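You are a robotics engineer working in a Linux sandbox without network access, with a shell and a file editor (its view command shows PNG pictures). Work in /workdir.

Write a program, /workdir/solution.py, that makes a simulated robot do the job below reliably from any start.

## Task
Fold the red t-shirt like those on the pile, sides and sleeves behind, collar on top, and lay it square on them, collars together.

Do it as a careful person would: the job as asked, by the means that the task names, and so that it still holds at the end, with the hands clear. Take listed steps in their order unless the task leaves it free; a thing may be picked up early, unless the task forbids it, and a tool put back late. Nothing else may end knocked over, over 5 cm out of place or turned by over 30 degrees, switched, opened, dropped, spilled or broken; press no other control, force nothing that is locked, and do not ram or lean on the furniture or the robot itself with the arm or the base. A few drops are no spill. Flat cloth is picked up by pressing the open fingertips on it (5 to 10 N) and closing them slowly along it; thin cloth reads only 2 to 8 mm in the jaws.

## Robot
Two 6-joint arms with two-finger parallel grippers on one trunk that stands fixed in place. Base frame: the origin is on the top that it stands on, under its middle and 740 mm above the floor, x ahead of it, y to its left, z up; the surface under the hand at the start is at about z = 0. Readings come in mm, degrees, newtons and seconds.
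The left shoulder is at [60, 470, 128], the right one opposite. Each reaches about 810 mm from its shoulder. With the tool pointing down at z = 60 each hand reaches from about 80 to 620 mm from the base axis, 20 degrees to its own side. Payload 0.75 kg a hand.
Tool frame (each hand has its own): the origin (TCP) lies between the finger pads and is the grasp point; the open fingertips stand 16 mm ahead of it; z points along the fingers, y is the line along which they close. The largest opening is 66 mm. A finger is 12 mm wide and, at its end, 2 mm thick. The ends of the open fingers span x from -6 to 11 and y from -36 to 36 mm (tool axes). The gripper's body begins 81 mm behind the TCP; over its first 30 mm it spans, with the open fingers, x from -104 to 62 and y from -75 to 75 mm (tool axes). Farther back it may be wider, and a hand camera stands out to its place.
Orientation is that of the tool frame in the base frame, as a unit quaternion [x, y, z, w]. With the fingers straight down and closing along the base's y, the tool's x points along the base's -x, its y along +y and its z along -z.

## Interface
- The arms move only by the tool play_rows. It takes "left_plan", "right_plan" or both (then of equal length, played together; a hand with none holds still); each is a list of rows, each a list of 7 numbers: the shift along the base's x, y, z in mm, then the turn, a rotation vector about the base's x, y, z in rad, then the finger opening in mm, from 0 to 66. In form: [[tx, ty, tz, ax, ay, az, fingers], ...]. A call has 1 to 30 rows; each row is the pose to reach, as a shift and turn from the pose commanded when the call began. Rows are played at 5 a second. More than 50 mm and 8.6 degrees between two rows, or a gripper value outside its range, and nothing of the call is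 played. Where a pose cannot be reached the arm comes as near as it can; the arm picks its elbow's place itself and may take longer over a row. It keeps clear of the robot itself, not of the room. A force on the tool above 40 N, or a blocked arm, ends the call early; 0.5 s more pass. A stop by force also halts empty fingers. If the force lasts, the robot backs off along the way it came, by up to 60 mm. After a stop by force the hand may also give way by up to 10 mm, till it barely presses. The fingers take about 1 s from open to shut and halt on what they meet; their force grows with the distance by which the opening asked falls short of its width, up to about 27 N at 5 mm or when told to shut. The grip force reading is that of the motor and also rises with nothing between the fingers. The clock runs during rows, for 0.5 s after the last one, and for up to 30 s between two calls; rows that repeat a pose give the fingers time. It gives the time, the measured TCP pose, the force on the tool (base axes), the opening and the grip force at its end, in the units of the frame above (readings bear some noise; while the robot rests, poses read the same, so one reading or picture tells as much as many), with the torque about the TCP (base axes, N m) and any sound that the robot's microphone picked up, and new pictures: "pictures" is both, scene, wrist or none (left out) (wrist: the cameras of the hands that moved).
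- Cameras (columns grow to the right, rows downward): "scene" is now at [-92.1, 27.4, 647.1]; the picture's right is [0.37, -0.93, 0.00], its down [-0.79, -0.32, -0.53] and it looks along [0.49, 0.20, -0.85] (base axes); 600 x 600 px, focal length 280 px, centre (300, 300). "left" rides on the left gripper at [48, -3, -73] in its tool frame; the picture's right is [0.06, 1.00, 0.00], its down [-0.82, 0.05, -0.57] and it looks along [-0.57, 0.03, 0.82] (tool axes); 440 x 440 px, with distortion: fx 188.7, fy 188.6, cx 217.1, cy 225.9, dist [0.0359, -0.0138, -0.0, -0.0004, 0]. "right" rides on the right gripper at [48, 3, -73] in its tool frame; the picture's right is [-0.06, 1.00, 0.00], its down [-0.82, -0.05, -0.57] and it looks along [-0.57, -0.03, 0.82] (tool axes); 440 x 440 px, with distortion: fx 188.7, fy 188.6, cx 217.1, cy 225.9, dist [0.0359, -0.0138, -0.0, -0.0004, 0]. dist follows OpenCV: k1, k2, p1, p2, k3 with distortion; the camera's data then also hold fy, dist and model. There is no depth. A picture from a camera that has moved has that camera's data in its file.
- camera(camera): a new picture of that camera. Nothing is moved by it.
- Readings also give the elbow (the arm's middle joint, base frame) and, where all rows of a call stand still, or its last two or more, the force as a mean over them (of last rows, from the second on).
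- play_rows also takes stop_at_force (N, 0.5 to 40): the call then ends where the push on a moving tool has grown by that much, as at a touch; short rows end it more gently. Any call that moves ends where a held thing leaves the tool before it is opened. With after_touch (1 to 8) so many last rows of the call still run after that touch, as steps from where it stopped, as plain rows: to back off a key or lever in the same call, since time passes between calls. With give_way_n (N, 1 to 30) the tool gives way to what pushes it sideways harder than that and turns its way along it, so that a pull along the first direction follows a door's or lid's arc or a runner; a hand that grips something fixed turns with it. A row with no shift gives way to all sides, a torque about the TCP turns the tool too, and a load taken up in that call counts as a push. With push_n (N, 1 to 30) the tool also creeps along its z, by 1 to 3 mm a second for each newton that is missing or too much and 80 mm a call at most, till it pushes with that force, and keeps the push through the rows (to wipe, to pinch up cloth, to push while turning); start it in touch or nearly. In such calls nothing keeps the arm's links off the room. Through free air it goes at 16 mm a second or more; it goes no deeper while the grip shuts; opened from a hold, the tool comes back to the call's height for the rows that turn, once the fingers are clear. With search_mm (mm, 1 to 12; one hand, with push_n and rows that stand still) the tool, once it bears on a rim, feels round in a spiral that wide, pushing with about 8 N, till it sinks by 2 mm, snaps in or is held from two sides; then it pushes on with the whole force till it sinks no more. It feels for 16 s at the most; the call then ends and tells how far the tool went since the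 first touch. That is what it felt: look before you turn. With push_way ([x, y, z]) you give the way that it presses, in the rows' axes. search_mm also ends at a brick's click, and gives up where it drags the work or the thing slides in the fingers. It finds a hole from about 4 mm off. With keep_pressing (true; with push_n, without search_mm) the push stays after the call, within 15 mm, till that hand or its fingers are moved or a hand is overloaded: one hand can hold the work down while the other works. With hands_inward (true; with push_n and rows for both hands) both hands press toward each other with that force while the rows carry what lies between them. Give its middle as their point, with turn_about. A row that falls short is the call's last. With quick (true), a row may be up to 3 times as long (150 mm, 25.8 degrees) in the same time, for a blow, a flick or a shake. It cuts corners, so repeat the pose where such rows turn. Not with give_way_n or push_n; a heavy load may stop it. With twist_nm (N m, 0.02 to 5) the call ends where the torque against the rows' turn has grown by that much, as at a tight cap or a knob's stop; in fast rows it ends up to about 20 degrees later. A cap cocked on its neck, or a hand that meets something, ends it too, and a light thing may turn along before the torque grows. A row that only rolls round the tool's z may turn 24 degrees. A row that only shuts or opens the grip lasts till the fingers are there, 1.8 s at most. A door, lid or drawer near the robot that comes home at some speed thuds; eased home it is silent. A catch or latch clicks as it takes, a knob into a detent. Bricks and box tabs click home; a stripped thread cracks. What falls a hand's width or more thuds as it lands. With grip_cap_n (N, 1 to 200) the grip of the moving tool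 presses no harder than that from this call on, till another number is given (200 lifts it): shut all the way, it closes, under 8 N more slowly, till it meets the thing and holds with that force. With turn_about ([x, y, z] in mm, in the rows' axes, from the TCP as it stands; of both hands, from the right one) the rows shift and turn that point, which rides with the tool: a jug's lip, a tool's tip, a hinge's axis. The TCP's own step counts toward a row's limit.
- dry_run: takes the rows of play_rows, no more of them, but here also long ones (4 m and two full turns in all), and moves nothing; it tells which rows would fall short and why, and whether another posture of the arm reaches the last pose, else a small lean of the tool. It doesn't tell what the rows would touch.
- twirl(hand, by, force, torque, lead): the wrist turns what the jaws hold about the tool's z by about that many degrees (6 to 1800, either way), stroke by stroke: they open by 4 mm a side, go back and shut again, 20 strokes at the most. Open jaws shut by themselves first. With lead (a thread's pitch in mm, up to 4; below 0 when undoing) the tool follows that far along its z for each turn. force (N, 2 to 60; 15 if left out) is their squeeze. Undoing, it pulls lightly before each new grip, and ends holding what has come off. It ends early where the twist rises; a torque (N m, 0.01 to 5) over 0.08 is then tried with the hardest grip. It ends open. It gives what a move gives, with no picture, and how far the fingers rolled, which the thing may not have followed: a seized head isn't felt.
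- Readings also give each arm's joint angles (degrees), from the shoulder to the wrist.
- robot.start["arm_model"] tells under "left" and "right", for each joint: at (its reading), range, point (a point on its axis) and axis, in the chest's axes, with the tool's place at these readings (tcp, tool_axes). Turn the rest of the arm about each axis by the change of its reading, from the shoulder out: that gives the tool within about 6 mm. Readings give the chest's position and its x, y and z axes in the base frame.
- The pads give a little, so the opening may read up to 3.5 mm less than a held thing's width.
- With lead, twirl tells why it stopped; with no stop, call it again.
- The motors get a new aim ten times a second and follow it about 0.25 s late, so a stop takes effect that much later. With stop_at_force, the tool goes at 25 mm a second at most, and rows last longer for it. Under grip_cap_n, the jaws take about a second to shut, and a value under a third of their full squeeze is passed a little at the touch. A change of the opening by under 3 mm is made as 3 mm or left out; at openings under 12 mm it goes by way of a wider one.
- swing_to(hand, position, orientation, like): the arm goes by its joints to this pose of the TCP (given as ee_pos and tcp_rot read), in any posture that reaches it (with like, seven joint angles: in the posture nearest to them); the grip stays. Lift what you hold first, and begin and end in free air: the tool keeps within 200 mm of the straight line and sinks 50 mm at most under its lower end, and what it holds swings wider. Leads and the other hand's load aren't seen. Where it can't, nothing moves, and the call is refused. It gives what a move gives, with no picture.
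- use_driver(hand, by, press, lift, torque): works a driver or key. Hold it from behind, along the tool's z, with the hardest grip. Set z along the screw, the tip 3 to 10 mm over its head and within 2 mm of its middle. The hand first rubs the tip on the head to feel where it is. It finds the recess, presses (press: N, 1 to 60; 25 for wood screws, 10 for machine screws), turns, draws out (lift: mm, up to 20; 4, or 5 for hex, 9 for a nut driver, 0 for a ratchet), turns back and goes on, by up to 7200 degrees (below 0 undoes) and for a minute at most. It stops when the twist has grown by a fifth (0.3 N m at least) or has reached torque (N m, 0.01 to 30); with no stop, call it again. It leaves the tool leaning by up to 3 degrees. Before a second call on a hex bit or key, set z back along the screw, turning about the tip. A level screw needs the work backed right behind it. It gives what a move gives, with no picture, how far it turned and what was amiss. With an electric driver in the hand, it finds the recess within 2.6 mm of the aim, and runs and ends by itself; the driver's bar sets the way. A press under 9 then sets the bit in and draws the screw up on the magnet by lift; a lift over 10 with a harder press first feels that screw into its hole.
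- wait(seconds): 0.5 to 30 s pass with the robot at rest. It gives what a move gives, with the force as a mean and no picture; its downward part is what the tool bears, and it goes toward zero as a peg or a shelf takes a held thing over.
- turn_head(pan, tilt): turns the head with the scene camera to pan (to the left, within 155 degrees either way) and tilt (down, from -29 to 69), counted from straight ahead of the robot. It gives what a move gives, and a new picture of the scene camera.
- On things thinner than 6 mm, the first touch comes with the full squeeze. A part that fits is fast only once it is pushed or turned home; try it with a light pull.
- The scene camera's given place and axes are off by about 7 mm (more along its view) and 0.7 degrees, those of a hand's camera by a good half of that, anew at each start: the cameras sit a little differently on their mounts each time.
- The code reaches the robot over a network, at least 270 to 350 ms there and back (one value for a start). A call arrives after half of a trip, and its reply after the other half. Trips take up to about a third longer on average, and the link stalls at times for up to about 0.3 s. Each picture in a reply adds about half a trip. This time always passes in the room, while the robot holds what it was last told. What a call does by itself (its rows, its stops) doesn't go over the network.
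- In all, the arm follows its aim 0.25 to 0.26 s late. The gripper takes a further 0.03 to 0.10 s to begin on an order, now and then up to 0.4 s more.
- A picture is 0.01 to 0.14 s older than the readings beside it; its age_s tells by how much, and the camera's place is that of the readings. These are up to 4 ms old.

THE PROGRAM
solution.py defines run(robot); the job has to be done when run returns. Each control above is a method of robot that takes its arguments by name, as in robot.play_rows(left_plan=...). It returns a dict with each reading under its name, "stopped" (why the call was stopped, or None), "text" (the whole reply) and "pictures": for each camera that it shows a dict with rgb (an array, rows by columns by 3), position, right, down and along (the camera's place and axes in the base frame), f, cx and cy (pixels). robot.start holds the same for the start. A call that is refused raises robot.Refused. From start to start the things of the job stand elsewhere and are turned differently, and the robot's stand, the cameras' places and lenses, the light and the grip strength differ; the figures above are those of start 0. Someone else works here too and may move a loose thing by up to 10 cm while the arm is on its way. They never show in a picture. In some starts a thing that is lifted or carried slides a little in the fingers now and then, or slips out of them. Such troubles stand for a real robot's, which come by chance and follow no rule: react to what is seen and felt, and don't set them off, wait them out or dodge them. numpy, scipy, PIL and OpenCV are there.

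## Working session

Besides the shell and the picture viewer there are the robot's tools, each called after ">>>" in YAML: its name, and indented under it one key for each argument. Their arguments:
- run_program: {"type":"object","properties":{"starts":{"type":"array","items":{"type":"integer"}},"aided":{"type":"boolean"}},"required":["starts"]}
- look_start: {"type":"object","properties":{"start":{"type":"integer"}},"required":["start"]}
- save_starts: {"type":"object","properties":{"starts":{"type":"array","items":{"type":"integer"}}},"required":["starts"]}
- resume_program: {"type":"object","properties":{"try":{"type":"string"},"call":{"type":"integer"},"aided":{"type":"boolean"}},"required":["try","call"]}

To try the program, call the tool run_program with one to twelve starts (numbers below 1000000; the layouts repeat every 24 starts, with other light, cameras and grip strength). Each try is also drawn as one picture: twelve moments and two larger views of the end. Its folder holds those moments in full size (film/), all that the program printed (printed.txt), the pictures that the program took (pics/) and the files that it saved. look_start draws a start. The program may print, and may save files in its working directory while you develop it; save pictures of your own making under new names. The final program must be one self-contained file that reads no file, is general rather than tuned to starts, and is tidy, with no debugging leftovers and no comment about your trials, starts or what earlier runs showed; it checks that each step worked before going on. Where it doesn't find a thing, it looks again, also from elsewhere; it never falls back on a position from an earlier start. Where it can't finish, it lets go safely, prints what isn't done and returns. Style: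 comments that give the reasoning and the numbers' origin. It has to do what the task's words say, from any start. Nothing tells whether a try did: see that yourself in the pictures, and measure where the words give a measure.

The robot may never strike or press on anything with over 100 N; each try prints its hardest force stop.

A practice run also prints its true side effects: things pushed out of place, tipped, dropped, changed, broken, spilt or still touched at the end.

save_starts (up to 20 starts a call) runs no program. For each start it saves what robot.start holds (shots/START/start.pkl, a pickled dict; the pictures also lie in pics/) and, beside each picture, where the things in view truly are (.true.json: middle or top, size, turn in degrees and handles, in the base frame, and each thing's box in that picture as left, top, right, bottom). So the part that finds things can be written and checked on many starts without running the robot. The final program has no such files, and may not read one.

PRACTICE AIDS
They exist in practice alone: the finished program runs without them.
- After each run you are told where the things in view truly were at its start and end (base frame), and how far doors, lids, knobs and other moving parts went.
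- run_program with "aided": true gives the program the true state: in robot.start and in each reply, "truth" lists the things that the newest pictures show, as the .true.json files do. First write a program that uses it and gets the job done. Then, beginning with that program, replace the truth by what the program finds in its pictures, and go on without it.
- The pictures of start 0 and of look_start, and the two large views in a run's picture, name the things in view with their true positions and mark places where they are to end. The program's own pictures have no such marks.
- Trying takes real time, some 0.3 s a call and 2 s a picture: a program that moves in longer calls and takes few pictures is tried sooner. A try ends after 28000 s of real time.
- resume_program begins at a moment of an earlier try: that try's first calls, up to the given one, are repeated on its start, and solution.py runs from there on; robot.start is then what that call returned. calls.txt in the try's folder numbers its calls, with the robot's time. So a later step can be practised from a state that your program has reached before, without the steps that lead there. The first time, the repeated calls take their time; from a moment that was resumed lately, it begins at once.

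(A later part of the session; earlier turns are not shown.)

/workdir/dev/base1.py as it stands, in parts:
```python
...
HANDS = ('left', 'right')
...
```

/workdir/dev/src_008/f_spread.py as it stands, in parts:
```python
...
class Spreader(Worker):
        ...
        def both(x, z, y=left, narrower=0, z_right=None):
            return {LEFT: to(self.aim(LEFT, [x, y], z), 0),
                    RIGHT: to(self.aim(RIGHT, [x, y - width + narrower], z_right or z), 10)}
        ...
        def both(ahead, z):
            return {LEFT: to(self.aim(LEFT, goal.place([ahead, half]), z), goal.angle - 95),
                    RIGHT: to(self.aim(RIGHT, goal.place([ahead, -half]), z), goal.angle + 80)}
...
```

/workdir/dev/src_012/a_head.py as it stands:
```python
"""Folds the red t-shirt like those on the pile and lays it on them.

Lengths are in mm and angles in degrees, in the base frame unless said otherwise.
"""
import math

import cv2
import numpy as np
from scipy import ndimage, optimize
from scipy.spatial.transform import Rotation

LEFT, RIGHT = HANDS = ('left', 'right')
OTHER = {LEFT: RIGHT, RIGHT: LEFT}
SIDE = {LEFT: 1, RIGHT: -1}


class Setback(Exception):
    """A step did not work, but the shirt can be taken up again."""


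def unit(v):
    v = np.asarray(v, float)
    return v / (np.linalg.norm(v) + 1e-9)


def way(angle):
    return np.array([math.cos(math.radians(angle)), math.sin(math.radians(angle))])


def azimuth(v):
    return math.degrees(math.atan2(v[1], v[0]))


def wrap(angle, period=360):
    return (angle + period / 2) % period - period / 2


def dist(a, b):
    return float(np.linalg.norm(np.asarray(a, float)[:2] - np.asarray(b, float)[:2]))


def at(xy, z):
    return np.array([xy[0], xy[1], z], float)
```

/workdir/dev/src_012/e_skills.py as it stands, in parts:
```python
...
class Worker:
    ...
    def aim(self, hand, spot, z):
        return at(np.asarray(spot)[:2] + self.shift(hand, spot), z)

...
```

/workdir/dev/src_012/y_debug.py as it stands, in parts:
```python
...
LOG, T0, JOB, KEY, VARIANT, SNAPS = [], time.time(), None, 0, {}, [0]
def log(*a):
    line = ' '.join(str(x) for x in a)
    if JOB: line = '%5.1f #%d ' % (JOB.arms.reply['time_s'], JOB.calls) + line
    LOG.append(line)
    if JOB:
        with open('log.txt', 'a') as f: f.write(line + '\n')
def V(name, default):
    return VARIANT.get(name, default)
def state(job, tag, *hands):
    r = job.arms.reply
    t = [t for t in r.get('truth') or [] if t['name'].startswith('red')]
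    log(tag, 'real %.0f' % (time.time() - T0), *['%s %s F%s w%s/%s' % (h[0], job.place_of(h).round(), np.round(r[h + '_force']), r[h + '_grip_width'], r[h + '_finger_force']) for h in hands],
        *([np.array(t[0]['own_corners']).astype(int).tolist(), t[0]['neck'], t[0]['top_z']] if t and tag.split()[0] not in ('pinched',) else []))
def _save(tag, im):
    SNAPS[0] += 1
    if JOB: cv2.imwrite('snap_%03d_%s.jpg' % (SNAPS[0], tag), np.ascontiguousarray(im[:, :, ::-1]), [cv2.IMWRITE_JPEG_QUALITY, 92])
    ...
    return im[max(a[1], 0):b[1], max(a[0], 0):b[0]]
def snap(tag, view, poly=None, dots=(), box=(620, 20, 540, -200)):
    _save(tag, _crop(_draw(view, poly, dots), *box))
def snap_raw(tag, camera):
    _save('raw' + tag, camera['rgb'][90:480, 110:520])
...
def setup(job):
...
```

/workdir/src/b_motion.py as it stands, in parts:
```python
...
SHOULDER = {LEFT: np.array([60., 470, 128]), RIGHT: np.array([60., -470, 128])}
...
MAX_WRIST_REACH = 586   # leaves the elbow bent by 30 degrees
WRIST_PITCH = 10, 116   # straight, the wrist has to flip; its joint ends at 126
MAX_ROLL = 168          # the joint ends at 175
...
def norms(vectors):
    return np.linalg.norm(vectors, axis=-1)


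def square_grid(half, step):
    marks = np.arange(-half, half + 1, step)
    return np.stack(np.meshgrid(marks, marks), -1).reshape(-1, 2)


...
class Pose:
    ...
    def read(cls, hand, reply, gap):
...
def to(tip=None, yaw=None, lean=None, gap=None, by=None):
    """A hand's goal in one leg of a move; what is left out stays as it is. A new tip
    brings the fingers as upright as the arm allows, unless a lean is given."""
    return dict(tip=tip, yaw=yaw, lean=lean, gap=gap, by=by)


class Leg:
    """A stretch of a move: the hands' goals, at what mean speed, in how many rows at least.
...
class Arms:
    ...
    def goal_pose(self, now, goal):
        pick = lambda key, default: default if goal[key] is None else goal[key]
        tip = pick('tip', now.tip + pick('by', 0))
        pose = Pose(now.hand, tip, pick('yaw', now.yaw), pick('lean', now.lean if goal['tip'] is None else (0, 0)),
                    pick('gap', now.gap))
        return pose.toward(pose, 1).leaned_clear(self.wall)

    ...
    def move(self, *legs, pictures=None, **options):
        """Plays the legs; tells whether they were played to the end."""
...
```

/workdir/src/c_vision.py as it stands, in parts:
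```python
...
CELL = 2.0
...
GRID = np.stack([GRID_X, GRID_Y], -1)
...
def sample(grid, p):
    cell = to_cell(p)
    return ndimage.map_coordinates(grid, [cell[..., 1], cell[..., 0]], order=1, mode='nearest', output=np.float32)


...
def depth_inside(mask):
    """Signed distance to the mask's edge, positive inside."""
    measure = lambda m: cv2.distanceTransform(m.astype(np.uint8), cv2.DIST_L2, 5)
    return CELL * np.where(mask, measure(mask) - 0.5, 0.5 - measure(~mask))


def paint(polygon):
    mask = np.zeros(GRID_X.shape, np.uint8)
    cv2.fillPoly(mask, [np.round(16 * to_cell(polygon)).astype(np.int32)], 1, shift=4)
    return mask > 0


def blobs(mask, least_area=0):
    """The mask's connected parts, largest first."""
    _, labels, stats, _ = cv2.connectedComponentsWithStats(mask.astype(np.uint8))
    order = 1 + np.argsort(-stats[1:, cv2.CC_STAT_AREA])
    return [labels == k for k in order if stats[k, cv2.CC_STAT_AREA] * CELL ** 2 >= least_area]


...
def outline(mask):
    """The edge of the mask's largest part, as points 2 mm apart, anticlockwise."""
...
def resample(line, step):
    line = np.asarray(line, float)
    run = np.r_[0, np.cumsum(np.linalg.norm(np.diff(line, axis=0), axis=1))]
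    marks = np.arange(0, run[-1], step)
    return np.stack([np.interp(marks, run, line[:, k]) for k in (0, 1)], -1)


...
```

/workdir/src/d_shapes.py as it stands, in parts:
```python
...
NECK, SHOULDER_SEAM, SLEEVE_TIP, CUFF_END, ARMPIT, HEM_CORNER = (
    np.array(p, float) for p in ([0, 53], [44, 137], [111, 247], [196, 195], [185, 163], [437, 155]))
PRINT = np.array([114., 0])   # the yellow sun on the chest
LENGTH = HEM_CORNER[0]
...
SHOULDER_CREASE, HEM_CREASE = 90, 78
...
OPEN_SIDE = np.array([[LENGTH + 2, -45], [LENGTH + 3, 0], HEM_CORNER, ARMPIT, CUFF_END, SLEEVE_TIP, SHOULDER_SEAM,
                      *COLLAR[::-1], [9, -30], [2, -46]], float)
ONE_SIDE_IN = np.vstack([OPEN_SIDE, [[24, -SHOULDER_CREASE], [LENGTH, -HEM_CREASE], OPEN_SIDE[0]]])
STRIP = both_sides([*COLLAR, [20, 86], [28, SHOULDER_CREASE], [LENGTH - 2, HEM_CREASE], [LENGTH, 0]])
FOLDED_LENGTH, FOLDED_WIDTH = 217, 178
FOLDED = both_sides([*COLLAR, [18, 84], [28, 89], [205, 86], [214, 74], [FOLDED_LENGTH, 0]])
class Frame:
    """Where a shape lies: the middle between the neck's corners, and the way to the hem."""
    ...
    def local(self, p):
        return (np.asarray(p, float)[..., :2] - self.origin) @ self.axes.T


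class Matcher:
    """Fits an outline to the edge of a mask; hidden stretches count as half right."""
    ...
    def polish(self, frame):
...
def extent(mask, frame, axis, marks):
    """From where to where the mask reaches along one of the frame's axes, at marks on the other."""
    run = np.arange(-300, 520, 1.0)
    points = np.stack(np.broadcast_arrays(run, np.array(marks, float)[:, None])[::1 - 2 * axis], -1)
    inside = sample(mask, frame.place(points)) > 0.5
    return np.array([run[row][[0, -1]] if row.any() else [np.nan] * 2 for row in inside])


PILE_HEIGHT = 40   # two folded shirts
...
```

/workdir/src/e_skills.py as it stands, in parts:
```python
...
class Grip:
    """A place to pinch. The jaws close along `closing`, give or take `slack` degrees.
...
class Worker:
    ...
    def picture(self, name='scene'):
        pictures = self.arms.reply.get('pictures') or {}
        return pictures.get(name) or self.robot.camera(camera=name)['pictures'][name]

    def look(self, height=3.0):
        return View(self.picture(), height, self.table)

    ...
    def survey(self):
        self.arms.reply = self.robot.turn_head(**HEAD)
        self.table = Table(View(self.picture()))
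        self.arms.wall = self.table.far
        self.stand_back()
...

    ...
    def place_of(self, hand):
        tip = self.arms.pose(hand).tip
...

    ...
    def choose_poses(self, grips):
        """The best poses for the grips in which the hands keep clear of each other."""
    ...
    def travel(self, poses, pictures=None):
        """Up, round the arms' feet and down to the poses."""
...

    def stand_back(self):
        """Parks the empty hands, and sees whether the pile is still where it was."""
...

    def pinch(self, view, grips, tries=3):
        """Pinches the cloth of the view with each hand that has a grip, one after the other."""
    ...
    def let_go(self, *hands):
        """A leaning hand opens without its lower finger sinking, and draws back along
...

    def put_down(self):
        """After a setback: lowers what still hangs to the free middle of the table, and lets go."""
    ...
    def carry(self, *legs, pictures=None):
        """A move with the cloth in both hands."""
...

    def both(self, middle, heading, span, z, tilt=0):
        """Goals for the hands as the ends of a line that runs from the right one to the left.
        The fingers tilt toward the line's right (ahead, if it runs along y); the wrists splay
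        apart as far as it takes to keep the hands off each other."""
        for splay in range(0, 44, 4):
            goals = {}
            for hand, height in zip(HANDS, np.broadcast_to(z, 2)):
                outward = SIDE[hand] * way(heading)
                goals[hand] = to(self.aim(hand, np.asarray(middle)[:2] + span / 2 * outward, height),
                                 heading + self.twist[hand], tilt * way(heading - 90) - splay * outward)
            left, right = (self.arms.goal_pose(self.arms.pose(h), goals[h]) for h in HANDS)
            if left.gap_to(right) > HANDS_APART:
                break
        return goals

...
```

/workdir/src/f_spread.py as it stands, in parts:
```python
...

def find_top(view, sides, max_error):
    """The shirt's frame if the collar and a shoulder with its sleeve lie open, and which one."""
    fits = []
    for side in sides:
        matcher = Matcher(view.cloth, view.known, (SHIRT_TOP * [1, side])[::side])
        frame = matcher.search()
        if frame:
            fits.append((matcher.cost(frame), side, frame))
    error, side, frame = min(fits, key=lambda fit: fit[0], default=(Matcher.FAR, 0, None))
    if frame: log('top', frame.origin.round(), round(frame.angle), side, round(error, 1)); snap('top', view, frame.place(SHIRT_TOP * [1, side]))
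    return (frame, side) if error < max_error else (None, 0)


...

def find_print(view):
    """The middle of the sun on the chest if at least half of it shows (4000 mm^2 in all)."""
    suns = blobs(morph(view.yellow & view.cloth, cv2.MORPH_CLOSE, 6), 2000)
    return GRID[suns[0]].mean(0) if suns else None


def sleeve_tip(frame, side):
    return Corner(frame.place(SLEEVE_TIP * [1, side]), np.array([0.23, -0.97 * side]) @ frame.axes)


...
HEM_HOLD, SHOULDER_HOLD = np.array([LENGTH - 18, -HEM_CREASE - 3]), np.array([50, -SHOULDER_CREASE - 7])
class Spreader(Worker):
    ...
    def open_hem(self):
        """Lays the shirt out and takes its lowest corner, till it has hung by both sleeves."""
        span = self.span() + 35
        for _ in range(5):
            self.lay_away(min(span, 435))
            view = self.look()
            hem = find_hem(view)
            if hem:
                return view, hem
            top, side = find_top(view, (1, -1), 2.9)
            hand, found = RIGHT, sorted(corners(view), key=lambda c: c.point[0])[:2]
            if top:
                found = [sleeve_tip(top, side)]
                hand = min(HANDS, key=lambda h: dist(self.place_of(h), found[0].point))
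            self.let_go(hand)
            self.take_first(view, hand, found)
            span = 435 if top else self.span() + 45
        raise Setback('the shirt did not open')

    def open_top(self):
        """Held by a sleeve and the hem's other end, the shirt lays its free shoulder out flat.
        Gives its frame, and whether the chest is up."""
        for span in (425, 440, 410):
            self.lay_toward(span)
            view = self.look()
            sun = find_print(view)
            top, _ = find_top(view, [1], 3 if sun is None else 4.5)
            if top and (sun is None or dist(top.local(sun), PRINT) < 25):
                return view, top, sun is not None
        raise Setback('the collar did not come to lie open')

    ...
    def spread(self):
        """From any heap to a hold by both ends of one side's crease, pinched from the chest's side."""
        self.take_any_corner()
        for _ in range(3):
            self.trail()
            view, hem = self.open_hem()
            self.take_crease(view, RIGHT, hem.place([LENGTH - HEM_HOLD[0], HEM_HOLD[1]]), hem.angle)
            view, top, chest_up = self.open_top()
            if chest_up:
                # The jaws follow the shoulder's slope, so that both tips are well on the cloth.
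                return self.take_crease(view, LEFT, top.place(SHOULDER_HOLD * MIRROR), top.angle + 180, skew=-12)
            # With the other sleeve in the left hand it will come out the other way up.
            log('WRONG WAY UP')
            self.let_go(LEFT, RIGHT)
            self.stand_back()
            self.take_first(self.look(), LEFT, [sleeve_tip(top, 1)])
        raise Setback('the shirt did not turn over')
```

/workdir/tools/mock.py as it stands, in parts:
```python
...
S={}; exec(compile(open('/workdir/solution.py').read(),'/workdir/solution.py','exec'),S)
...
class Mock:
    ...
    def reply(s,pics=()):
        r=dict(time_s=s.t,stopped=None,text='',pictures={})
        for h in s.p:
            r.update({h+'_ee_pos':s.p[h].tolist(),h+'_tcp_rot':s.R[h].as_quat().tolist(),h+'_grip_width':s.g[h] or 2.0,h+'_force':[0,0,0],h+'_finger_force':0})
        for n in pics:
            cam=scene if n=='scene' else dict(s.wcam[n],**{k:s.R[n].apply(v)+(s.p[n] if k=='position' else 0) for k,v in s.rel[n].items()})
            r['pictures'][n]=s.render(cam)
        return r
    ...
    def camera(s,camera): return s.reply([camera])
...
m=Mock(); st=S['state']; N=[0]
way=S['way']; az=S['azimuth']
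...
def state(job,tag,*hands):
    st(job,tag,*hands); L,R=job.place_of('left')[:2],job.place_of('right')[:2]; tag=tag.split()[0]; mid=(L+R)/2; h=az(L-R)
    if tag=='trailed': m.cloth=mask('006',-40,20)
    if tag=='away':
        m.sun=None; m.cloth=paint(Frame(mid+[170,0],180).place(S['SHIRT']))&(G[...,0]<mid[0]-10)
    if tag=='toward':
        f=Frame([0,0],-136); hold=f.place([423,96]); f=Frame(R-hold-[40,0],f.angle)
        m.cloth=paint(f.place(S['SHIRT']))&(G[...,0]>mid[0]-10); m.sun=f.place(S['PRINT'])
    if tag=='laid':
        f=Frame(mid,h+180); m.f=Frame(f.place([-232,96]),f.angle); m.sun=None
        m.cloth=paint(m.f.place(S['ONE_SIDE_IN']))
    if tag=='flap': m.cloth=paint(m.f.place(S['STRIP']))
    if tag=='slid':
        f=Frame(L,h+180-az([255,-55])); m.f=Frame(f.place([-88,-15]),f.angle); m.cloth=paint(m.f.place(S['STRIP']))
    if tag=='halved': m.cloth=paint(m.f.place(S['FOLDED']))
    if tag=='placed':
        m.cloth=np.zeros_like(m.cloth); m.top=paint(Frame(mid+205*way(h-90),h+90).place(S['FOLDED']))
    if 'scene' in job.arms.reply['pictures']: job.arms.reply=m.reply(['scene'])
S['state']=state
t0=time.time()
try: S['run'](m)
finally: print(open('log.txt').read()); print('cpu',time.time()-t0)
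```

```bash
cd /workdir && python3 - <<'E'
p='src/f_spread.py'; s=open(p).read()
s=s.replace('''def find_top(view, sides, max_error):
    """The shirt's frame if the collar and a shoulder with its sleeve lie open, and which one."""''','''def find_top(view, sides):
    """The best fit of the collar and one shoulder with its sleeve: its error, side and frame."""''')
s=s.replace("    return (frame, side) if error < max_error else (None, 0)\n","    return error, side, frame\n")
old=s[s.index("def find_print"):s.index("def sleeve_tip")]
s=s.replace(old,'''def shows_print(view, frame):
    """Whether half of the sun on the chest (3000 mm^2 and more) shows where it belongs."""
    return (view.yellow & (norms(GRID - frame.place(PRINT)) < 60)).sum() * CELL ** 2 > 1500


''')
s=s.replace("""            top, side = find_top(view, (1, -1), 2.9)
""","""            error, side, top = find_top(view, (1, -1))
""").replace("            if top:\n                found = [sleeve","            if error < 2.9:\n                found = [sleeve").replace("span = 435 if top else","span = 435 if error < 2.9 else")
s=s.replace("""            sun = find_print(view)
            top, _ = find_top(view, [1], 3 if sun is None else 4.5)
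            if top and (sun is None or dist(top.local(sun), PRINT) < 25):
                return view, top, sun is not None
""","""            error, _, top = find_top(view, [1])
            if error < 3 or error < 4.5 and shows_print(view, top):
                return view, top
""").replace('''flat.
        Gives its frame, and whether the chest is up."""''','flat."""').replace("""            view, top, chest_up = self.open_top()
            if chest_up:""","""            view, top = self.open_top()
            if shows_print(view, top):""")
open(p,'w').write(s)
E
cat > src/g_fold.py <<'E'


# ---------------------------------------------------------------- folding

MARKS = np.array([70, 150, 230, 310, 390])   # where the width is measured, down from the neck
CREASES = np.interp(MARKS, [28, LENGTH], [SHOULDER_CREASE, HEM_CREASE])
HEM_BITE = 30   # how much of the hem is taken in the jaws


class Folder(Spreader):
    def see(self, shape, guess, height, max_error, what):
        """Finds a shape at or near its expected frame; someone may have moved the shirt."""
        view = self.look(height)
        if not view.cloth.any():
            raise Setback('the shirt is out of sight')
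        matcher = Matcher(view.cloth, view.known, shape)
        moved = GRID[blobs(view.cloth)[0]].mean(0) - GRID[paint(guess.place(shape))].mean(0)
        guesses = [guess] + [Frame(guess.origin + moved, guess.angle + turn) for turn in (-12, 0, 12)]
        frame = min((matcher.polish(matcher.polish(f)) for f in guesses), key=matcher.cost)
        log('see', what, frame.origin.round(), round(frame.angle), 'from', guess.origin.round(), round(guess.angle), round(matcher.cost(frame), 1), extent(view.cloth, frame, 1, MARKS).T.tolist(), extent(view.cloth, frame, 0, [-60, 0, 60]).T.tolist())
        snap(what.replace(' ', '_'), view, frame.place(shape), box=(600, -60, 540, -200))
        state(self, 'seen')
        if matcher.cost(frame) > max_error:
            raise Setback(what + ' did not come out right')
        return view, frame

    def best_place(self, shape, hold, angles, wish, usable=lambda frame: True):
        """The frame in which a shape keeps clear of pile, pole, wall and the left arm's foot,
        with room for the left hand at its hold; wish gives the further cost of places."""
        from_pile = -depth_inside(paint(self.pile.place(FOLDED)))
        shape = resample(shape, 30)
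        holds = square_grid(240, 8) + [200, 260]
        short = lambda need, have: np.maximum(0, need - have.reshape(len(holds), -1).min(1))
        best = []
        for angle in angles:
            turned = Frame([0, 0], angle)
            place = lambda p: holds[:, None] + turned.place(np.reshape(p, (-1, 2)) - hold)
            points = place(shape)
            cost = (4 * short(45, sample(from_pile, points)) + 3 * short(80, norms(points))
                    + 3 * short(130, norms(points - SHOULDER[LEFT][:2])) + 4 * short(200, norms(holds - SHOULDER[LEFT][:2]))
                    + 2 * short(55, self.table.far - points[..., 0]) + 0.15 * short(110, self.table.far - points[..., 0])
                    + 4 * short(30, points[..., 0] - self.table.near) + wish(place, angle))
            best.append((cost.min(), Frame(holds[np.argmin(cost)] - turned.place(hold), angle)))
        frames = [frame for _, frame in sorted(best, key=lambda pair: pair[0])]
        return next(filter(usable, frames), frames[0])

    def lay_first_side(self):
        """Held by the ends of its crease, the first side hangs folded; drawn down toward the
        robot, the shirt comes to lie on its chest with that side on top."""
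        span = dist(HEM_HOLD, SHOULDER_HOLD) + 18   # the soft arms need so much more to draw it taut
        frame = self.best_place(ONE_SIDE_IN, SHOULDER_HOLD, range(-112, -79, 4), lambda place, angle: (
            0.15 * norms(place([220, 0])[:, 0] - [280, 180]) + 0.3 * abs(angle + 92)))
        left, right = frame.place([SHOULDER_HOLD, HEM_HOLD])
        middle, heading = (left + right) / 2, azimuth(left - right)
        normal = way(heading - 90)
        depth = SLEEVE_TIP[1] - SHOULDER_HOLD[1] - 12
        # The sleeve lands too far and is drawn flat. At a near wall the line starts along it.
        sleeve = frame.place(SLEEVE_TIP) + 10 * normal
        first = heading if sleeve[0] < self.table.far - 110 else 90
        sleeve[0] = min(sleeve[0], self.table.far - 50)
        start = sleeve - ((HEM_HOLD[0] + SHOULDER_HOLD[0]) / 2 - SLEEVE_TIP[0]) * way(first)
        self.hang(start - 20 * normal, span, first, depth + 65)
        state(self, 'hung %.0f' % self.span(), LEFT, RIGHT)
        leg = lambda middle, heading, z, tilt, speed: Leg(self.both(middle, heading, span, z, tilt), speed, taut=True)
        self.carry(leg(start, first, depth + 40, 0, 80), leg(start - 15 * normal, first, depth + 5, 0, 120),
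                   leg(middle + 65 * normal, heading, 70, 30, 220))
        self.carry(leg(middle + 30 * normal, heading, 22, 30, 120), leg(middle + 15 * normal, heading, 12, 30, 60))
        state(self, 'laid %.0f' % self.span(), LEFT, RIGHT)
        self.let_go(LEFT, RIGHT)
        return frame

    def see_first_side(self, guess):
        view, frame = self.see(OPEN_SIDE, guess, 3, 4.8, 'the first side')
        if not np.abs(extent(view.cloth, frame, 1, MARKS)[:, 0] + CREASES).max() < 17:
            raise Setback('the first side is folded askew')
        return view, frame

    def fold_second_side(self, view, frame):
        """Turns the far side over by its sleeve and its hem."""
        holds = {RIGHT: [419, 139], LEFT: [118, 226]}
        self.pinch(view, {h: Grip(frame.place(p), frame.angle + 90, 90, frame.angle - 90, slack=50) for h, p in holds.items()})
        outward = frame.axes[1]
        # This crease makes up for half of what the first one is off.
        creases = CREASES + 0.5 * (CREASES + extent(view.cloth, frame, 1, MARKS)[:, 0])
        # The pinches draw the shirt 13 mm their way, and the sleeve's bend rolls in further.
        creases = {LEFT: creases[:2].mean() + V('sleeve_more', 14), RIGHT: creases[-1] + V('hem_more', 4)}
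        legs = []
        for part in (0.15, 0.35, 0.5, 0.65, 0.85, 1):
            goals = {}
            for hand, (down, out) in holds.items():
                pose = self.arms.pose(hand)
                gathered = 6 + 14 * abs(way(pose.yaw + 90) @ outward)
                arm = out - creases[hand] - gathered
                across = creases[hand] + arm * math.cos(math.pi * part) + gathered * (1 - part) ** 2
                z = 0.8 * arm * math.sin(math.pi * part) + (18 if hand == RIGHT else 28) * min(1, 2 * part)
                goals[hand] = to(self.aim(hand, frame.place([down, across]), z), lean=(1 - part) * pose.lean + part * 35 * outward)
            legs.append(Leg(goals, 160))
        self.carry(*legs[:-1])
        self.carry(legs[-1])
        state(self, 'flap', LEFT, RIGHT)
        self.let_go(LEFT, RIGHT)
        return Frame(frame.origin + 13 * outward, frame.angle)

    def see_strip(self, guess):
        view, frame = self.see(STRIP, guess, 8, 5.5, 'the second side')
        too_wide = np.diff(extent(view.cloth, frame, 1, MARKS))[:, 0] - 2 * CREASES
        if not (too_wide.max() < 22 and too_wide[:3].min() > -16):
            raise Setback('the sides are not folded to the width of the pile')
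        return view, frame

    def end_grips(self, frame, down, sides, gap, thick, heading):
        """Grips near both corners of the far end, with the inner fingertips at `down`."""
        return {hand: Grip(frame.place([down + gap / 2, side - SIDE[hand] * 21]), frame.angle, frame.angle + 90, frame.angle + 180,
                           slack=12, gap=gap, thick=thick, width=55, heading=heading)
                for hand, side in zip(HANDS, sides[::-1])}

    def hem_in_reach(self, frame, spare):
        return all(self.choose_poses(self.end_grips(Frame(frame.origin + off, frame.angle), LENGTH - HEM_BITE,
                                                    [-HEM_CREASE, HEM_CREASE], 40, 12, frame.angle + 90))
                   for off in ([spare, 0], [0, spare], [0, -spare]))

    def turn_strip(self, view, frame):
        """Both hands reach both ends of the strip only if it points ahead. Two fingertips press
        on it and slide it round, the hem away from the robot, drawing it a little taut."""
        spots = {LEFT: np.array([95, 15]), RIGHT: np.array([350, -35])}
        reach = lambda place, points: norms(place(points) - SHOULDER[RIGHT][:2]).max(1)
        goal = self.best_place(STRIP, [44, 57], range(-36, 1, 4), lambda place, angle: (
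            0.5 * np.maximum(600, reach(place, [[44, -57], [427, -57]])) + 0.3 * abs(angle)
            + 2 * np.maximum(0, place([[427, -57], [427, 57]])[..., 0].max(1) - self.table.far + 112)
            + 0.3 * np.maximum(0, 70 - place([0, 0])[:, 0, 0])), lambda frame: self.hem_in_reach(frame, 10))
        frames = [frame]
        for part in (1 / 3, 2 / 3):
            middle = (1 - part) * frame.place([220, 0]) + part * goal.place([220, 0])
            frames.append(self.best_place(STRIP, spots[LEFT], [frame.angle + part * (goal.angle - frame.angle)],
                                          lambda place, angle: 0.5 * norms(place([220, 0])[:, 0] - middle)))
        frames.append(goal)
        goals = lambda k, z: {h: to(self.aim(h, frames[k].place(spots[h] - [SIDE[h] * 2.5 * k, 0]), z[h]),
                                    frames[k].angle + 90 * (h == RIGHT), gap=0) for h in HANDS}
        if not self.travel({h: self.arms.goal_pose(self.arms.pose(h), g) for h, g in goals(0, {LEFT: 50, RIGHT: 40}).items()}):
            raise Setback('the way to the cloth was not free')
        press = dict(push_n=5, push_way=[0, 0, -1])
        for hand in HANDS:
            self.arms.move(Leg({hand: goals(0, {LEFT: 28, RIGHT: 20})[hand]}, 50), Leg(rows=7), **press)
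        z = {h: self.place_of(h)[2] for h in HANDS}
        self.arms.move(*(Leg(goals(k, z), 110, taut=True) for k in (1, 2, 3)), **press)
        state(self, 'slid', LEFT, RIGHT)
        self.arms.move(Leg({h: to(by=[0, 0, 60]) for h in HANDS}, 150))
        return goal

    def pinch_far_end(self, view, frame, bite, gap, thick, heading):
        """Gives the place in the cloth midway between the inner fingertips."""
        sides = extent(view.cloth, frame, 1, [extent(view.cloth, frame, 0, [0])[0, 1] - 45])[0]
        down = extent(view.cloth, frame, 0, sides + [21, -21])[:, 1].mean() - bite
        self.pinch(view, self.end_grips(frame, down, sides, gap, thick, heading))
        return down, sides.mean()

    def fold_in_half(self, view, frame):
        """Lays the hem on the shoulders, which makes the shirt as long as those on the pile."""
        heading = frame.angle + 90
        down, across = self.pinch_far_end(view, frame, HEM_BITE, 40, 12, heading)
        span, last = self.span() + 4, V('hem_at', 16) + HEM_BITE

        def leg(part, z, tilt, speed=180):
            return Leg(self.both(frame.place([down + part * (last - down), across * (1 - part)]), heading, span, z, tilt), speed)
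        self.carry(leg(0.04, 50, 0, 120), leg(0.2, 125, 4), leg(0.45, 165, 16), leg(0.7, 145, 28), leg(0.88, 90, 36))
        self.carry(leg(0.97, 48, 40, 120), leg(1, 26, 40, 60))
        state(self, 'halved', LEFT, RIGHT)
        self.let_go(LEFT, RIGHT)
        return Frame(frame.place([10, 0]), frame.angle)

    def see_package(self, guess):
        return self.see(FOLDED, guess, 15, 7, 'the half fold')

    def put_on_pile(self, view, frame):
        """Lifted by its fold and laid down toward the robot, the shirt turns over."""
        final = wrap(self.pile.angle + 180) + 90
        ends = extent(view.cloth, frame, 0, [-53, 53]).mean(0)
        middle = extent(view.cloth, frame, 1, [60, 110, 160]).mean()
        down, across = self.pinch_far_end(view, frame, V('bite', 30), V('fold_gap', 44), 24, final)
        span, hang = self.span() + 4, down - ends[0]
        # The collar lands a little too far and is drawn flat, till the middles match.
        last = down - ends.mean() + FOLDED_LENGTH / 2 + V('further', 4)
        first = last - hang - V('drag', 6)
        here = lambda back, z: self.both(frame.place([down - back, across]), frame.angle + 90, span, z)
        over = lambda part, z, tilt=0: self.both(self.pile.place([first + part * (last - first), middle - across]), final,
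                                                 span, PILE_HEIGHT + z, tilt)
        self.carry(Leg(here(15, 70), 120), Leg(here(90, hang + 20), 160), Leg(here(90, hang + 105), 160),
                   Leg(over(0, hang + 65), 150, taut=True, ease=True), Leg(over(0, hang + 35), 60), pictures='scene')
        state(self, 'lifted', LEFT, RIGHT)
        snap_raw('lifted', self.picture())
        tilt = V('final_lean', 35)
        self.carry(Leg(over(0, hang + 5), 60), Leg(over(0.3, 0.82 * hang, 0.3 * tilt), 110),
                   Leg(over(0.62, 0.56 * hang, 0.7 * tilt), 130), Leg(over(0.85, 0.34 * hang, tilt), 130))
        self.carry(Leg(over(0.96, 38, tilt), 100), Leg(over(1, V('final_z', 18), tilt), 60))
        state(self, 'placed %.0f %.0f' % (hang, last), LEFT, RIGHT)
        log('leans', [self.arms.pose(h).lean.round() for h in HANDS])
        self.let_go(LEFT, RIGHT)

    def check_on_pile(self):
        """Measures the shirt against the pile as it was seen before, with the task's tolerances."""
        view = self.look(PILE_HEIGHT + 15)
        sides = extent(view.cloth, self.pile, 1, np.arange(45, 195, 8))
        ends = extent(view.cloth, self.pile, 0, np.arange(-64, 65, 8))
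        log('final', sides[[0, 8, 17]].T.tolist(), ends[[1, 8, 15]].T.tolist())
        snap('final', view, self.pile.place(FOLDED), around=self.pile.place([108, 0]))
        snap_wrist(self)
        state(self, 'end')
        if np.isnan(sides).any() or np.isnan(ends).any():
            raise Setback('the shirt does not cover the pile')
        points = self.pile.local(outline(view.cloth))
        usual = np.array([[np.percentile(ends[:, 0], 15), np.median(ends[:, 1])], np.median(sides, axis=0)])
        utmost = np.array([points.min(0), points.max(0)]).T
        wanted = np.array([[0, FOLDED_LENGTH], [-FOLDED_WIDTH / 2, FOLDED_WIDTH / 2]])
        log('usual', (usual - wanted).round().tolist(), 'utmost', (utmost - usual).round().tolist())
        if np.abs(usual - wanted).max() > 22 or np.abs(np.diff(usual - wanted)).max() > 24:
            raise Setback('the shirt does not lie square on the pile')
        if np.abs(utmost - usual).max() > 16:
            raise Setback('something sticks out of the folded shirt')
        if not shows_print(view, self.pile):
            raise Setback('the chest is not on top')

    def step(self, see, act, frame):
        """Looks whether the last step worked, and does the next; again if it spoilt nothing."""
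        for tries_left in (2, 1, 0):
            view, frame = see(frame)
            try:
                frame = act(view, frame)
                self.stand_back()
                return frame
            except Setback as why:
                log('SETBACK in step', why)
                if not tries_left:
                    raise
                self.put_down()

    def fold(self):
        self.spread()
        frame = self.lay_first_side()
        self.stand_back()
        frame = self.step(self.see_first_side, self.fold_second_side, frame)
        for _ in range(2):
            frame = self.step(self.see_strip, self.turn_strip, frame)
            if self.hem_in_reach(self.see_strip(frame)[1], 0):
                break
        frame = self.step(self.see_strip, self.fold_in_half, frame)
        self.step(self.see_package, self.put_on_pile, frame)
        self.check_on_pile()
E
cat > src/z_exp.py <<'E'


MAX_ATTEMPTS, MAX_SECONDS = 3, 260


def run(robot):
    job = Folder(robot)
    setup(job)
    VARIANT.update(firm=[0, 200, 30][KEY % 3], final_lean=[35, 50][KEY % 2], bite=[30, 30, 24, 24][KEY % 4], fold_gap=[44, 44, 38, 38][KEY % 4])
    VARIANT.update(globals().get('FORCE', {}))
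    log(VARIANT)
    job.survey()
    for attempt in range(MAX_ATTEMPTS):
        try:
            job.fold()
            print('done', job.arms.reply['time_s'], attempt)
            return
        except Setback as why:
            log('SETBACK', why)
            print(why, end='; ')
            job.put_down()
            if job.arms.reply['time_s'] > MAX_SECONDS:
                break
    print('NOT DONE')
E
python3 - <<'E'
p='/workdir/src/y_debug.py'; s=open(p).read()
s=s.replace("def snap(tag, view, poly=None, dots=(), box=(620, 20, 540, -200)):\n","def snap(tag, view, poly=None, dots=(), box=(620, 20, 540, -200), around=None):\n    if around is not None: box = (around[0] + 160, around[0] - 160, around[1] + 160, around[1] - 160)\n")
s=s.replace("def snap_raw(","def snap_wrist(job):\n    _save('wrist', job.robot.camera(camera='right')['pictures']['right']['rgb'])\ndef snap_raw(")
s=s.replace("def _save(","""    t = [t for t in r.get('truth') or [] if t['name'].startswith('folded blue')]
    if t:
        now = np.r_[t[0]['centre'][:2], t[0]['yaw']]
        if PILES and np.abs(now - PILES[-1]).max() > 1.5: log('PILE MOVED', now - PILES[-1], 'at', tag)
        PILES.append(now)
PILES = []
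def _save(""")
open(p,'w').write(s)
p='/workdir/tools/mock.py'; s=open(p).read()
s=s.replace("m.f=Frame(f.place([-232,96]),f.angle)","f=Frame(mid,h+180-2.5); m.f=Frame(f.place([-234,80]),f.angle)").replace("az([255,-55])","az([255,-50])")
s=s.replace("m.top=paint(Frame(mid+205*way(h-90),h+90).place(S['FOLDED']))","m.top=paint(Frame(mid+190*way(h-90),h+90).place(S['FOLDED']))")
s=s.replace("s.g[h] or 2.0","s.g[h] or 3.5").replace("if tag=='flap': m.cloth=paint(m.f.place(S['STRIP']))","if tag=='flap': m.cloth=paint(m.f.place(S['STRIP']+[0,13]))")
s=s.replace("t0=time.time()\ntry","S['MAX_ATTEMPTS']=1\nt0=time.time()\ntry")
open(p,'w').write(s)
E
tools/build.sh && for a in "520 0 -216 -18" "520 54 -205 -19" "570 79 -213 -7" "620 26 -241 3" "570 176 -184 26" "670 255 -141 -9" "620 239 -75 -24"; do echo "== $a"; timeout 250 python3 tools/mock.py $a 2>&1 | grep -E '!!|no poses|SETBACK|Error|^done|leans|see the second' | cut -c1-130 | awk '/see the second/{n++; if(n!=2) next} {print}'| head -9; done
```

```text
built
== 520 0 -216 -18
 95.3 #36 see the second side [ 23. 190.] -35 from [ 27. 192.] -36 0.7 [[-88.0, -86.0, -83.0, -80.0, -78.0], [88.0, 86.0, 83.0, 81
108.1 #41    !! left joints [ -88.  -27.  155.   35.   21. -173.] (-1, 1, {'left': [109.0, 209.0, 75.0], 'right': [49.0, 95.0, 92.
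108.1 #41    !! left joints [ -89.  -26.  158.   35.   18. -174.] (-1, 2, {'left': [101.0, 215.0, 61.0], 'right': [41.0, 102.0, 78
108.1 #41    !! left joints [ -88.  -25.  159.   34.   15. -174.] (-1, 3, {'left': [98.0, 217.0, 54.0], 'right': [33.0, 108.0, 64.
108.1 #41    !! left joints [ -88.  -24.  160.   34.   13. -173.] (-1, 4, {'left': [96.0, 219.0, 47.0], 'right': [31.0, 110.0, 57.
134.8 #51 leans [array([-23.,  -8.]), array([ 33., -11.])]
139.8 #54 SETBACK the chest is not on top
== 520 54 -205 -19
 95.9 #36 see the second side [ 23. 190.] -35 from [ 27. 192.] -36 0.7 [[-88.0, -86.0, -83.0, -80.0, -78.0], [88.0, 86.0, 83.0, 81
108.7 #41    !! left joints [ -88.  -27.  155.   35.   21. -173.] (-1, 1, {'left': [109.0, 209.0, 75.0], 'right': [49.0, 95.0, 92.
108.7 #41    !! left joints [ -89.  -26.  158.   35.   18. -174.] (-1, 2, {'left': [101.0, 215.0, 61.0], 'right': [41.0, 102.0, 78
108.7 #41    !! left joints [ -88.  -25.  159.   34.   15. -174.] (-1, 3, {'left': [98.0, 217.0, 54.0], 'right': [33.0, 108.0, 64.
108.7 #41    !! left joints [ -88.  -24.  160.   34.   13. -173.] (-1, 4, {'left': [96.0, 219.0, 47.0], 'right': [31.0, 110.0, 57.
135.4 #51 leans [array([ -1., -12.]), array([34., -8.])]
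140.2 #54 SETBACK the chest is not on top
== 570 79 -213 -7
 95.5 #36 see the second side [ 71. 158.] -35 from [ 75. 160.] -36 0.8 [[-88.0, -86.0, -82.0, -80.0, -78.0], [88.0, 86.0, 83.0, 81
104.6 #40    !! left wrist near straight (np.float64(9.23303864943933), 14, {'left': [174.0, 166.0, 102.0], 'right': [119.0, 47.0,
108.5 #41    !! left wrist near straight (np.float64(8.462851551523048), 2, {'left': [149.0, 183.0, 61.0], 'right': [86.0, 71.0, 7
108.5 #41    !! hands (3, 5, {'left': [142.0, 189.0, 39.0], 'right': [71.0, 84.0, 42.0]})
110.6 #42    !! hands (2, 0, {'left': [142.0, 189.0, 45.0], 'right': [71.0, 84.0, 46.0]})
134.8 #51 leans [array([  0., -11.]), array([35., -0.])]
139.8 #54 SETBACK the chest is not on top
== 620 26 -241 3
 97.9 #36 see the second side [ 68. -10.] -3 from [ 72. -10.] -4 0.6 [[-89.0, -86.0, -84.0, -81.0, -78.0], [88.0, 87.0, 84.0, 80.0
136.2 #51 leans [array([-18., -21.]), array([35.,  2.])]
141.2 #54 SETBACK the chest is not on top
== 570 176 -184 26
100.5 #36 see the second side [ 71. 198.] -35 from [ 75. 200.] -36 0.7 [[-88.0, -86.0, -83.0, -81.0, -78.0], [88.0, 86.0, 83.0, 80
113.3 #41    !! left joints [ -79.  -25.  157.   39.   17. -174.] (-1, 2, {'left': [147.0, 222.0, 61.0], 'right': [86.0, 109.0, 77
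113.3 #41    !! left joints [ -78.  -24.  158.   38.   15. -173.] (-1, 3, {'left': [145.0, 224.0, 54.0], 'right': [78.0, 115.0, 63
113.3 #41    !! left joints [ -78.  -23.  159.   38.   14. -173.] (-1, 4, {'left': [142.0, 226.0, 47.0], 'right': [76.0, 117.0, 56
113.3 #41    !! left wrist near straight (np.float64(11.638750416885312), 5, {'left': [139.0, 228.0, 39.0], 'right': [74.0, 119.0,
128.7 #48    !! hands (15, 15, {'left': [213.0, 111.0, 300.0], 'right': [176.0, -33.0, 300.0]})
140.0 #51 leans [array([ 19., -16.]), array([-2., 21.])]
144.8 #54 SETBACK the chest is not on top
== 670 255 -141 -9
 99.4 #37 see the second side [ 66. 144.] -15 from [ 70. 145.] -16 0.6 [[-89.0, -86.0, -84.0, -81.0, -79.0], [88.0, 86.0, 84.0, 82
112.2 #42    !! left joints [ -79.  -19.  151.   21.   17. -172.] (-1, 2, {'left': [134.0, 195.0, 62.0], 'right': [110.0, 66.0, 77
112.2 #42    !! hands (-7, 4, {'left': [128.0, 197.0, 47.0], 'right': [94.0, 75.0, 49.0]})
112.2 #42    !! left wrist near straight (np.float64(9.402537036526107), 5, {'left': [124.0, 198.0, 40.0], 'right': [94.0, 75.0, 4
114.3 #43    !! left wrist near straight (np.float64(10.954087411157671), 0, {'left': [124.0, 198.0, 45.0], 'right': [90.0, 76.0, 
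114.3 #43    !! hands (-6, 0, {'left': [124.0, 198.0, 45.0], 'right': [90.0, 76.0, 47.0]})
138.1 #52 leans [array([ 22., -15.]), array([37., 10.])]
142.5 #55 SETBACK the chest is not on top
== 620 239 -75 -24
 75.8 #27    !! left wrist near straight (np.float64(8.732560068765434), 1, {'left': [326.0, 385.0, 41.0], 'right': [287.0, 79.0, 
 77.1 #28    !! left wrist near straight (np.float64(11.147905670738057), 0, {'left': [326.0, 385.0, 49.0], 'right': [284.0, 80.0,
 97.1 #36 see the second side [ 63. 228.] -19 from [ 67. 229.] -20 0.6 [[-88.0, -87.0, -84.0, -81.0, -79.0], [89.0, 86.0, 84.0, 81
136.0 #51 leans [array([ 22., -23.]), array([35., -0.])]
140.2 #54 SETBACK the chest is not on top
```

```bash
cd /workdir && python3 - <<'E'
p='src/e_skills.py'; s=open(p).read()
s=s.replace("""        for splay in range(0, 44, 4):
            goals = {}""","""        for share, splay in itertools.product((1, 0.6, 0.2), range(0, 41, 5)):
            goals = {}""").replace("heading + self.twist[hand], tilt * way","heading + self.twist[hand], share * tilt * way").replace("apart as far as it takes to keep the hands off each other.","apart, and then the tilt gives, as far as it takes to keep the hands off each other.")
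open(p,'w').write(s)
p='src/a_head.py'; s=open(p).read(); s=s.replace("import math","import itertools\nimport math"); open(p,'w').write(s)
p='src/b_motion.py'; s=open(p).read(); s=s.replace("WRIST_PITCH = 10, 116","WRIST_PITCH = 14, 116"); open(p,'w').write(s)
p='src/g_fold.py'; s=open(p).read(); s=s.replace("self.table.far + 112","self.table.far + 104").replace("leg(0.45, 165, 16), leg(0.7, 145, 28), leg(0.88, 90, 36)","leg(0.45, 165, 14), leg(0.7, 145, 24), leg(0.88, 90, 30)").replace("leg(0.97, 48, 40, 120), leg(1, 26, 40, 60)","leg(0.97, 48, 33, 120), leg(1, 26, 33, 60)"); open(p,'w').write(s)
E
tools/build.sh && for a in "520 0 -216 -18" "570 79 -213 -7" "570 176 -184 26" "670 255 -141 -9" "620 239 -75 -24"; do echo "== $a"; timeout 250 python3 tools/mock.py $a 2>&1 | grep -E '!!|no poses|SETBACK|Error|^done|see the second' | grep -v 'left joints' | cut -c1-110 | awk '/see the second/{n++; if(n!=2) next} {print}'| head -9; done
```

```text
built
== 520 0 -216 -18
 95.3 #36 see the second side [ 31. 182.] -35 from [ 35. 184.] -36 0.8 [[-88.0, -86.0, -82.0, -80.0, -78.0], [
139.6 #54 SETBACK the chest is not on top
== 570 79 -213 -7
 95.5 #36 see the second side [ 71. 158.] -35 from [ 75. 160.] -36 0.8 [[-88.0, -86.0, -82.0, -80.0, -78.0], [
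139.4 #54 SETBACK the chest is not on top
== 570 176 -184 26
100.5 #36 see the second side [ 71. 198.] -35 from [ 75. 200.] -36 0.7 [[-88.0, -86.0, -83.0, -81.0, -78.0], [
144.8 #54 SETBACK the chest is not on top
== 670 255 -141 -9
 99.4 #37 see the second side [ 66. 144.] -15 from [ 70. 145.] -16 0.6 [[-89.0, -86.0, -84.0, -81.0, -79.0], [
142.5 #55 SETBACK the chest is not on top
== 620 239 -75 -24
 97.1 #36 see the second side [ 63. 228.] -19 from [ 67. 229.] -20 0.6 [[-88.0, -87.0, -84.0, -81.0, -79.0], [
140.2 #54 SETBACK the chest is not on top
```

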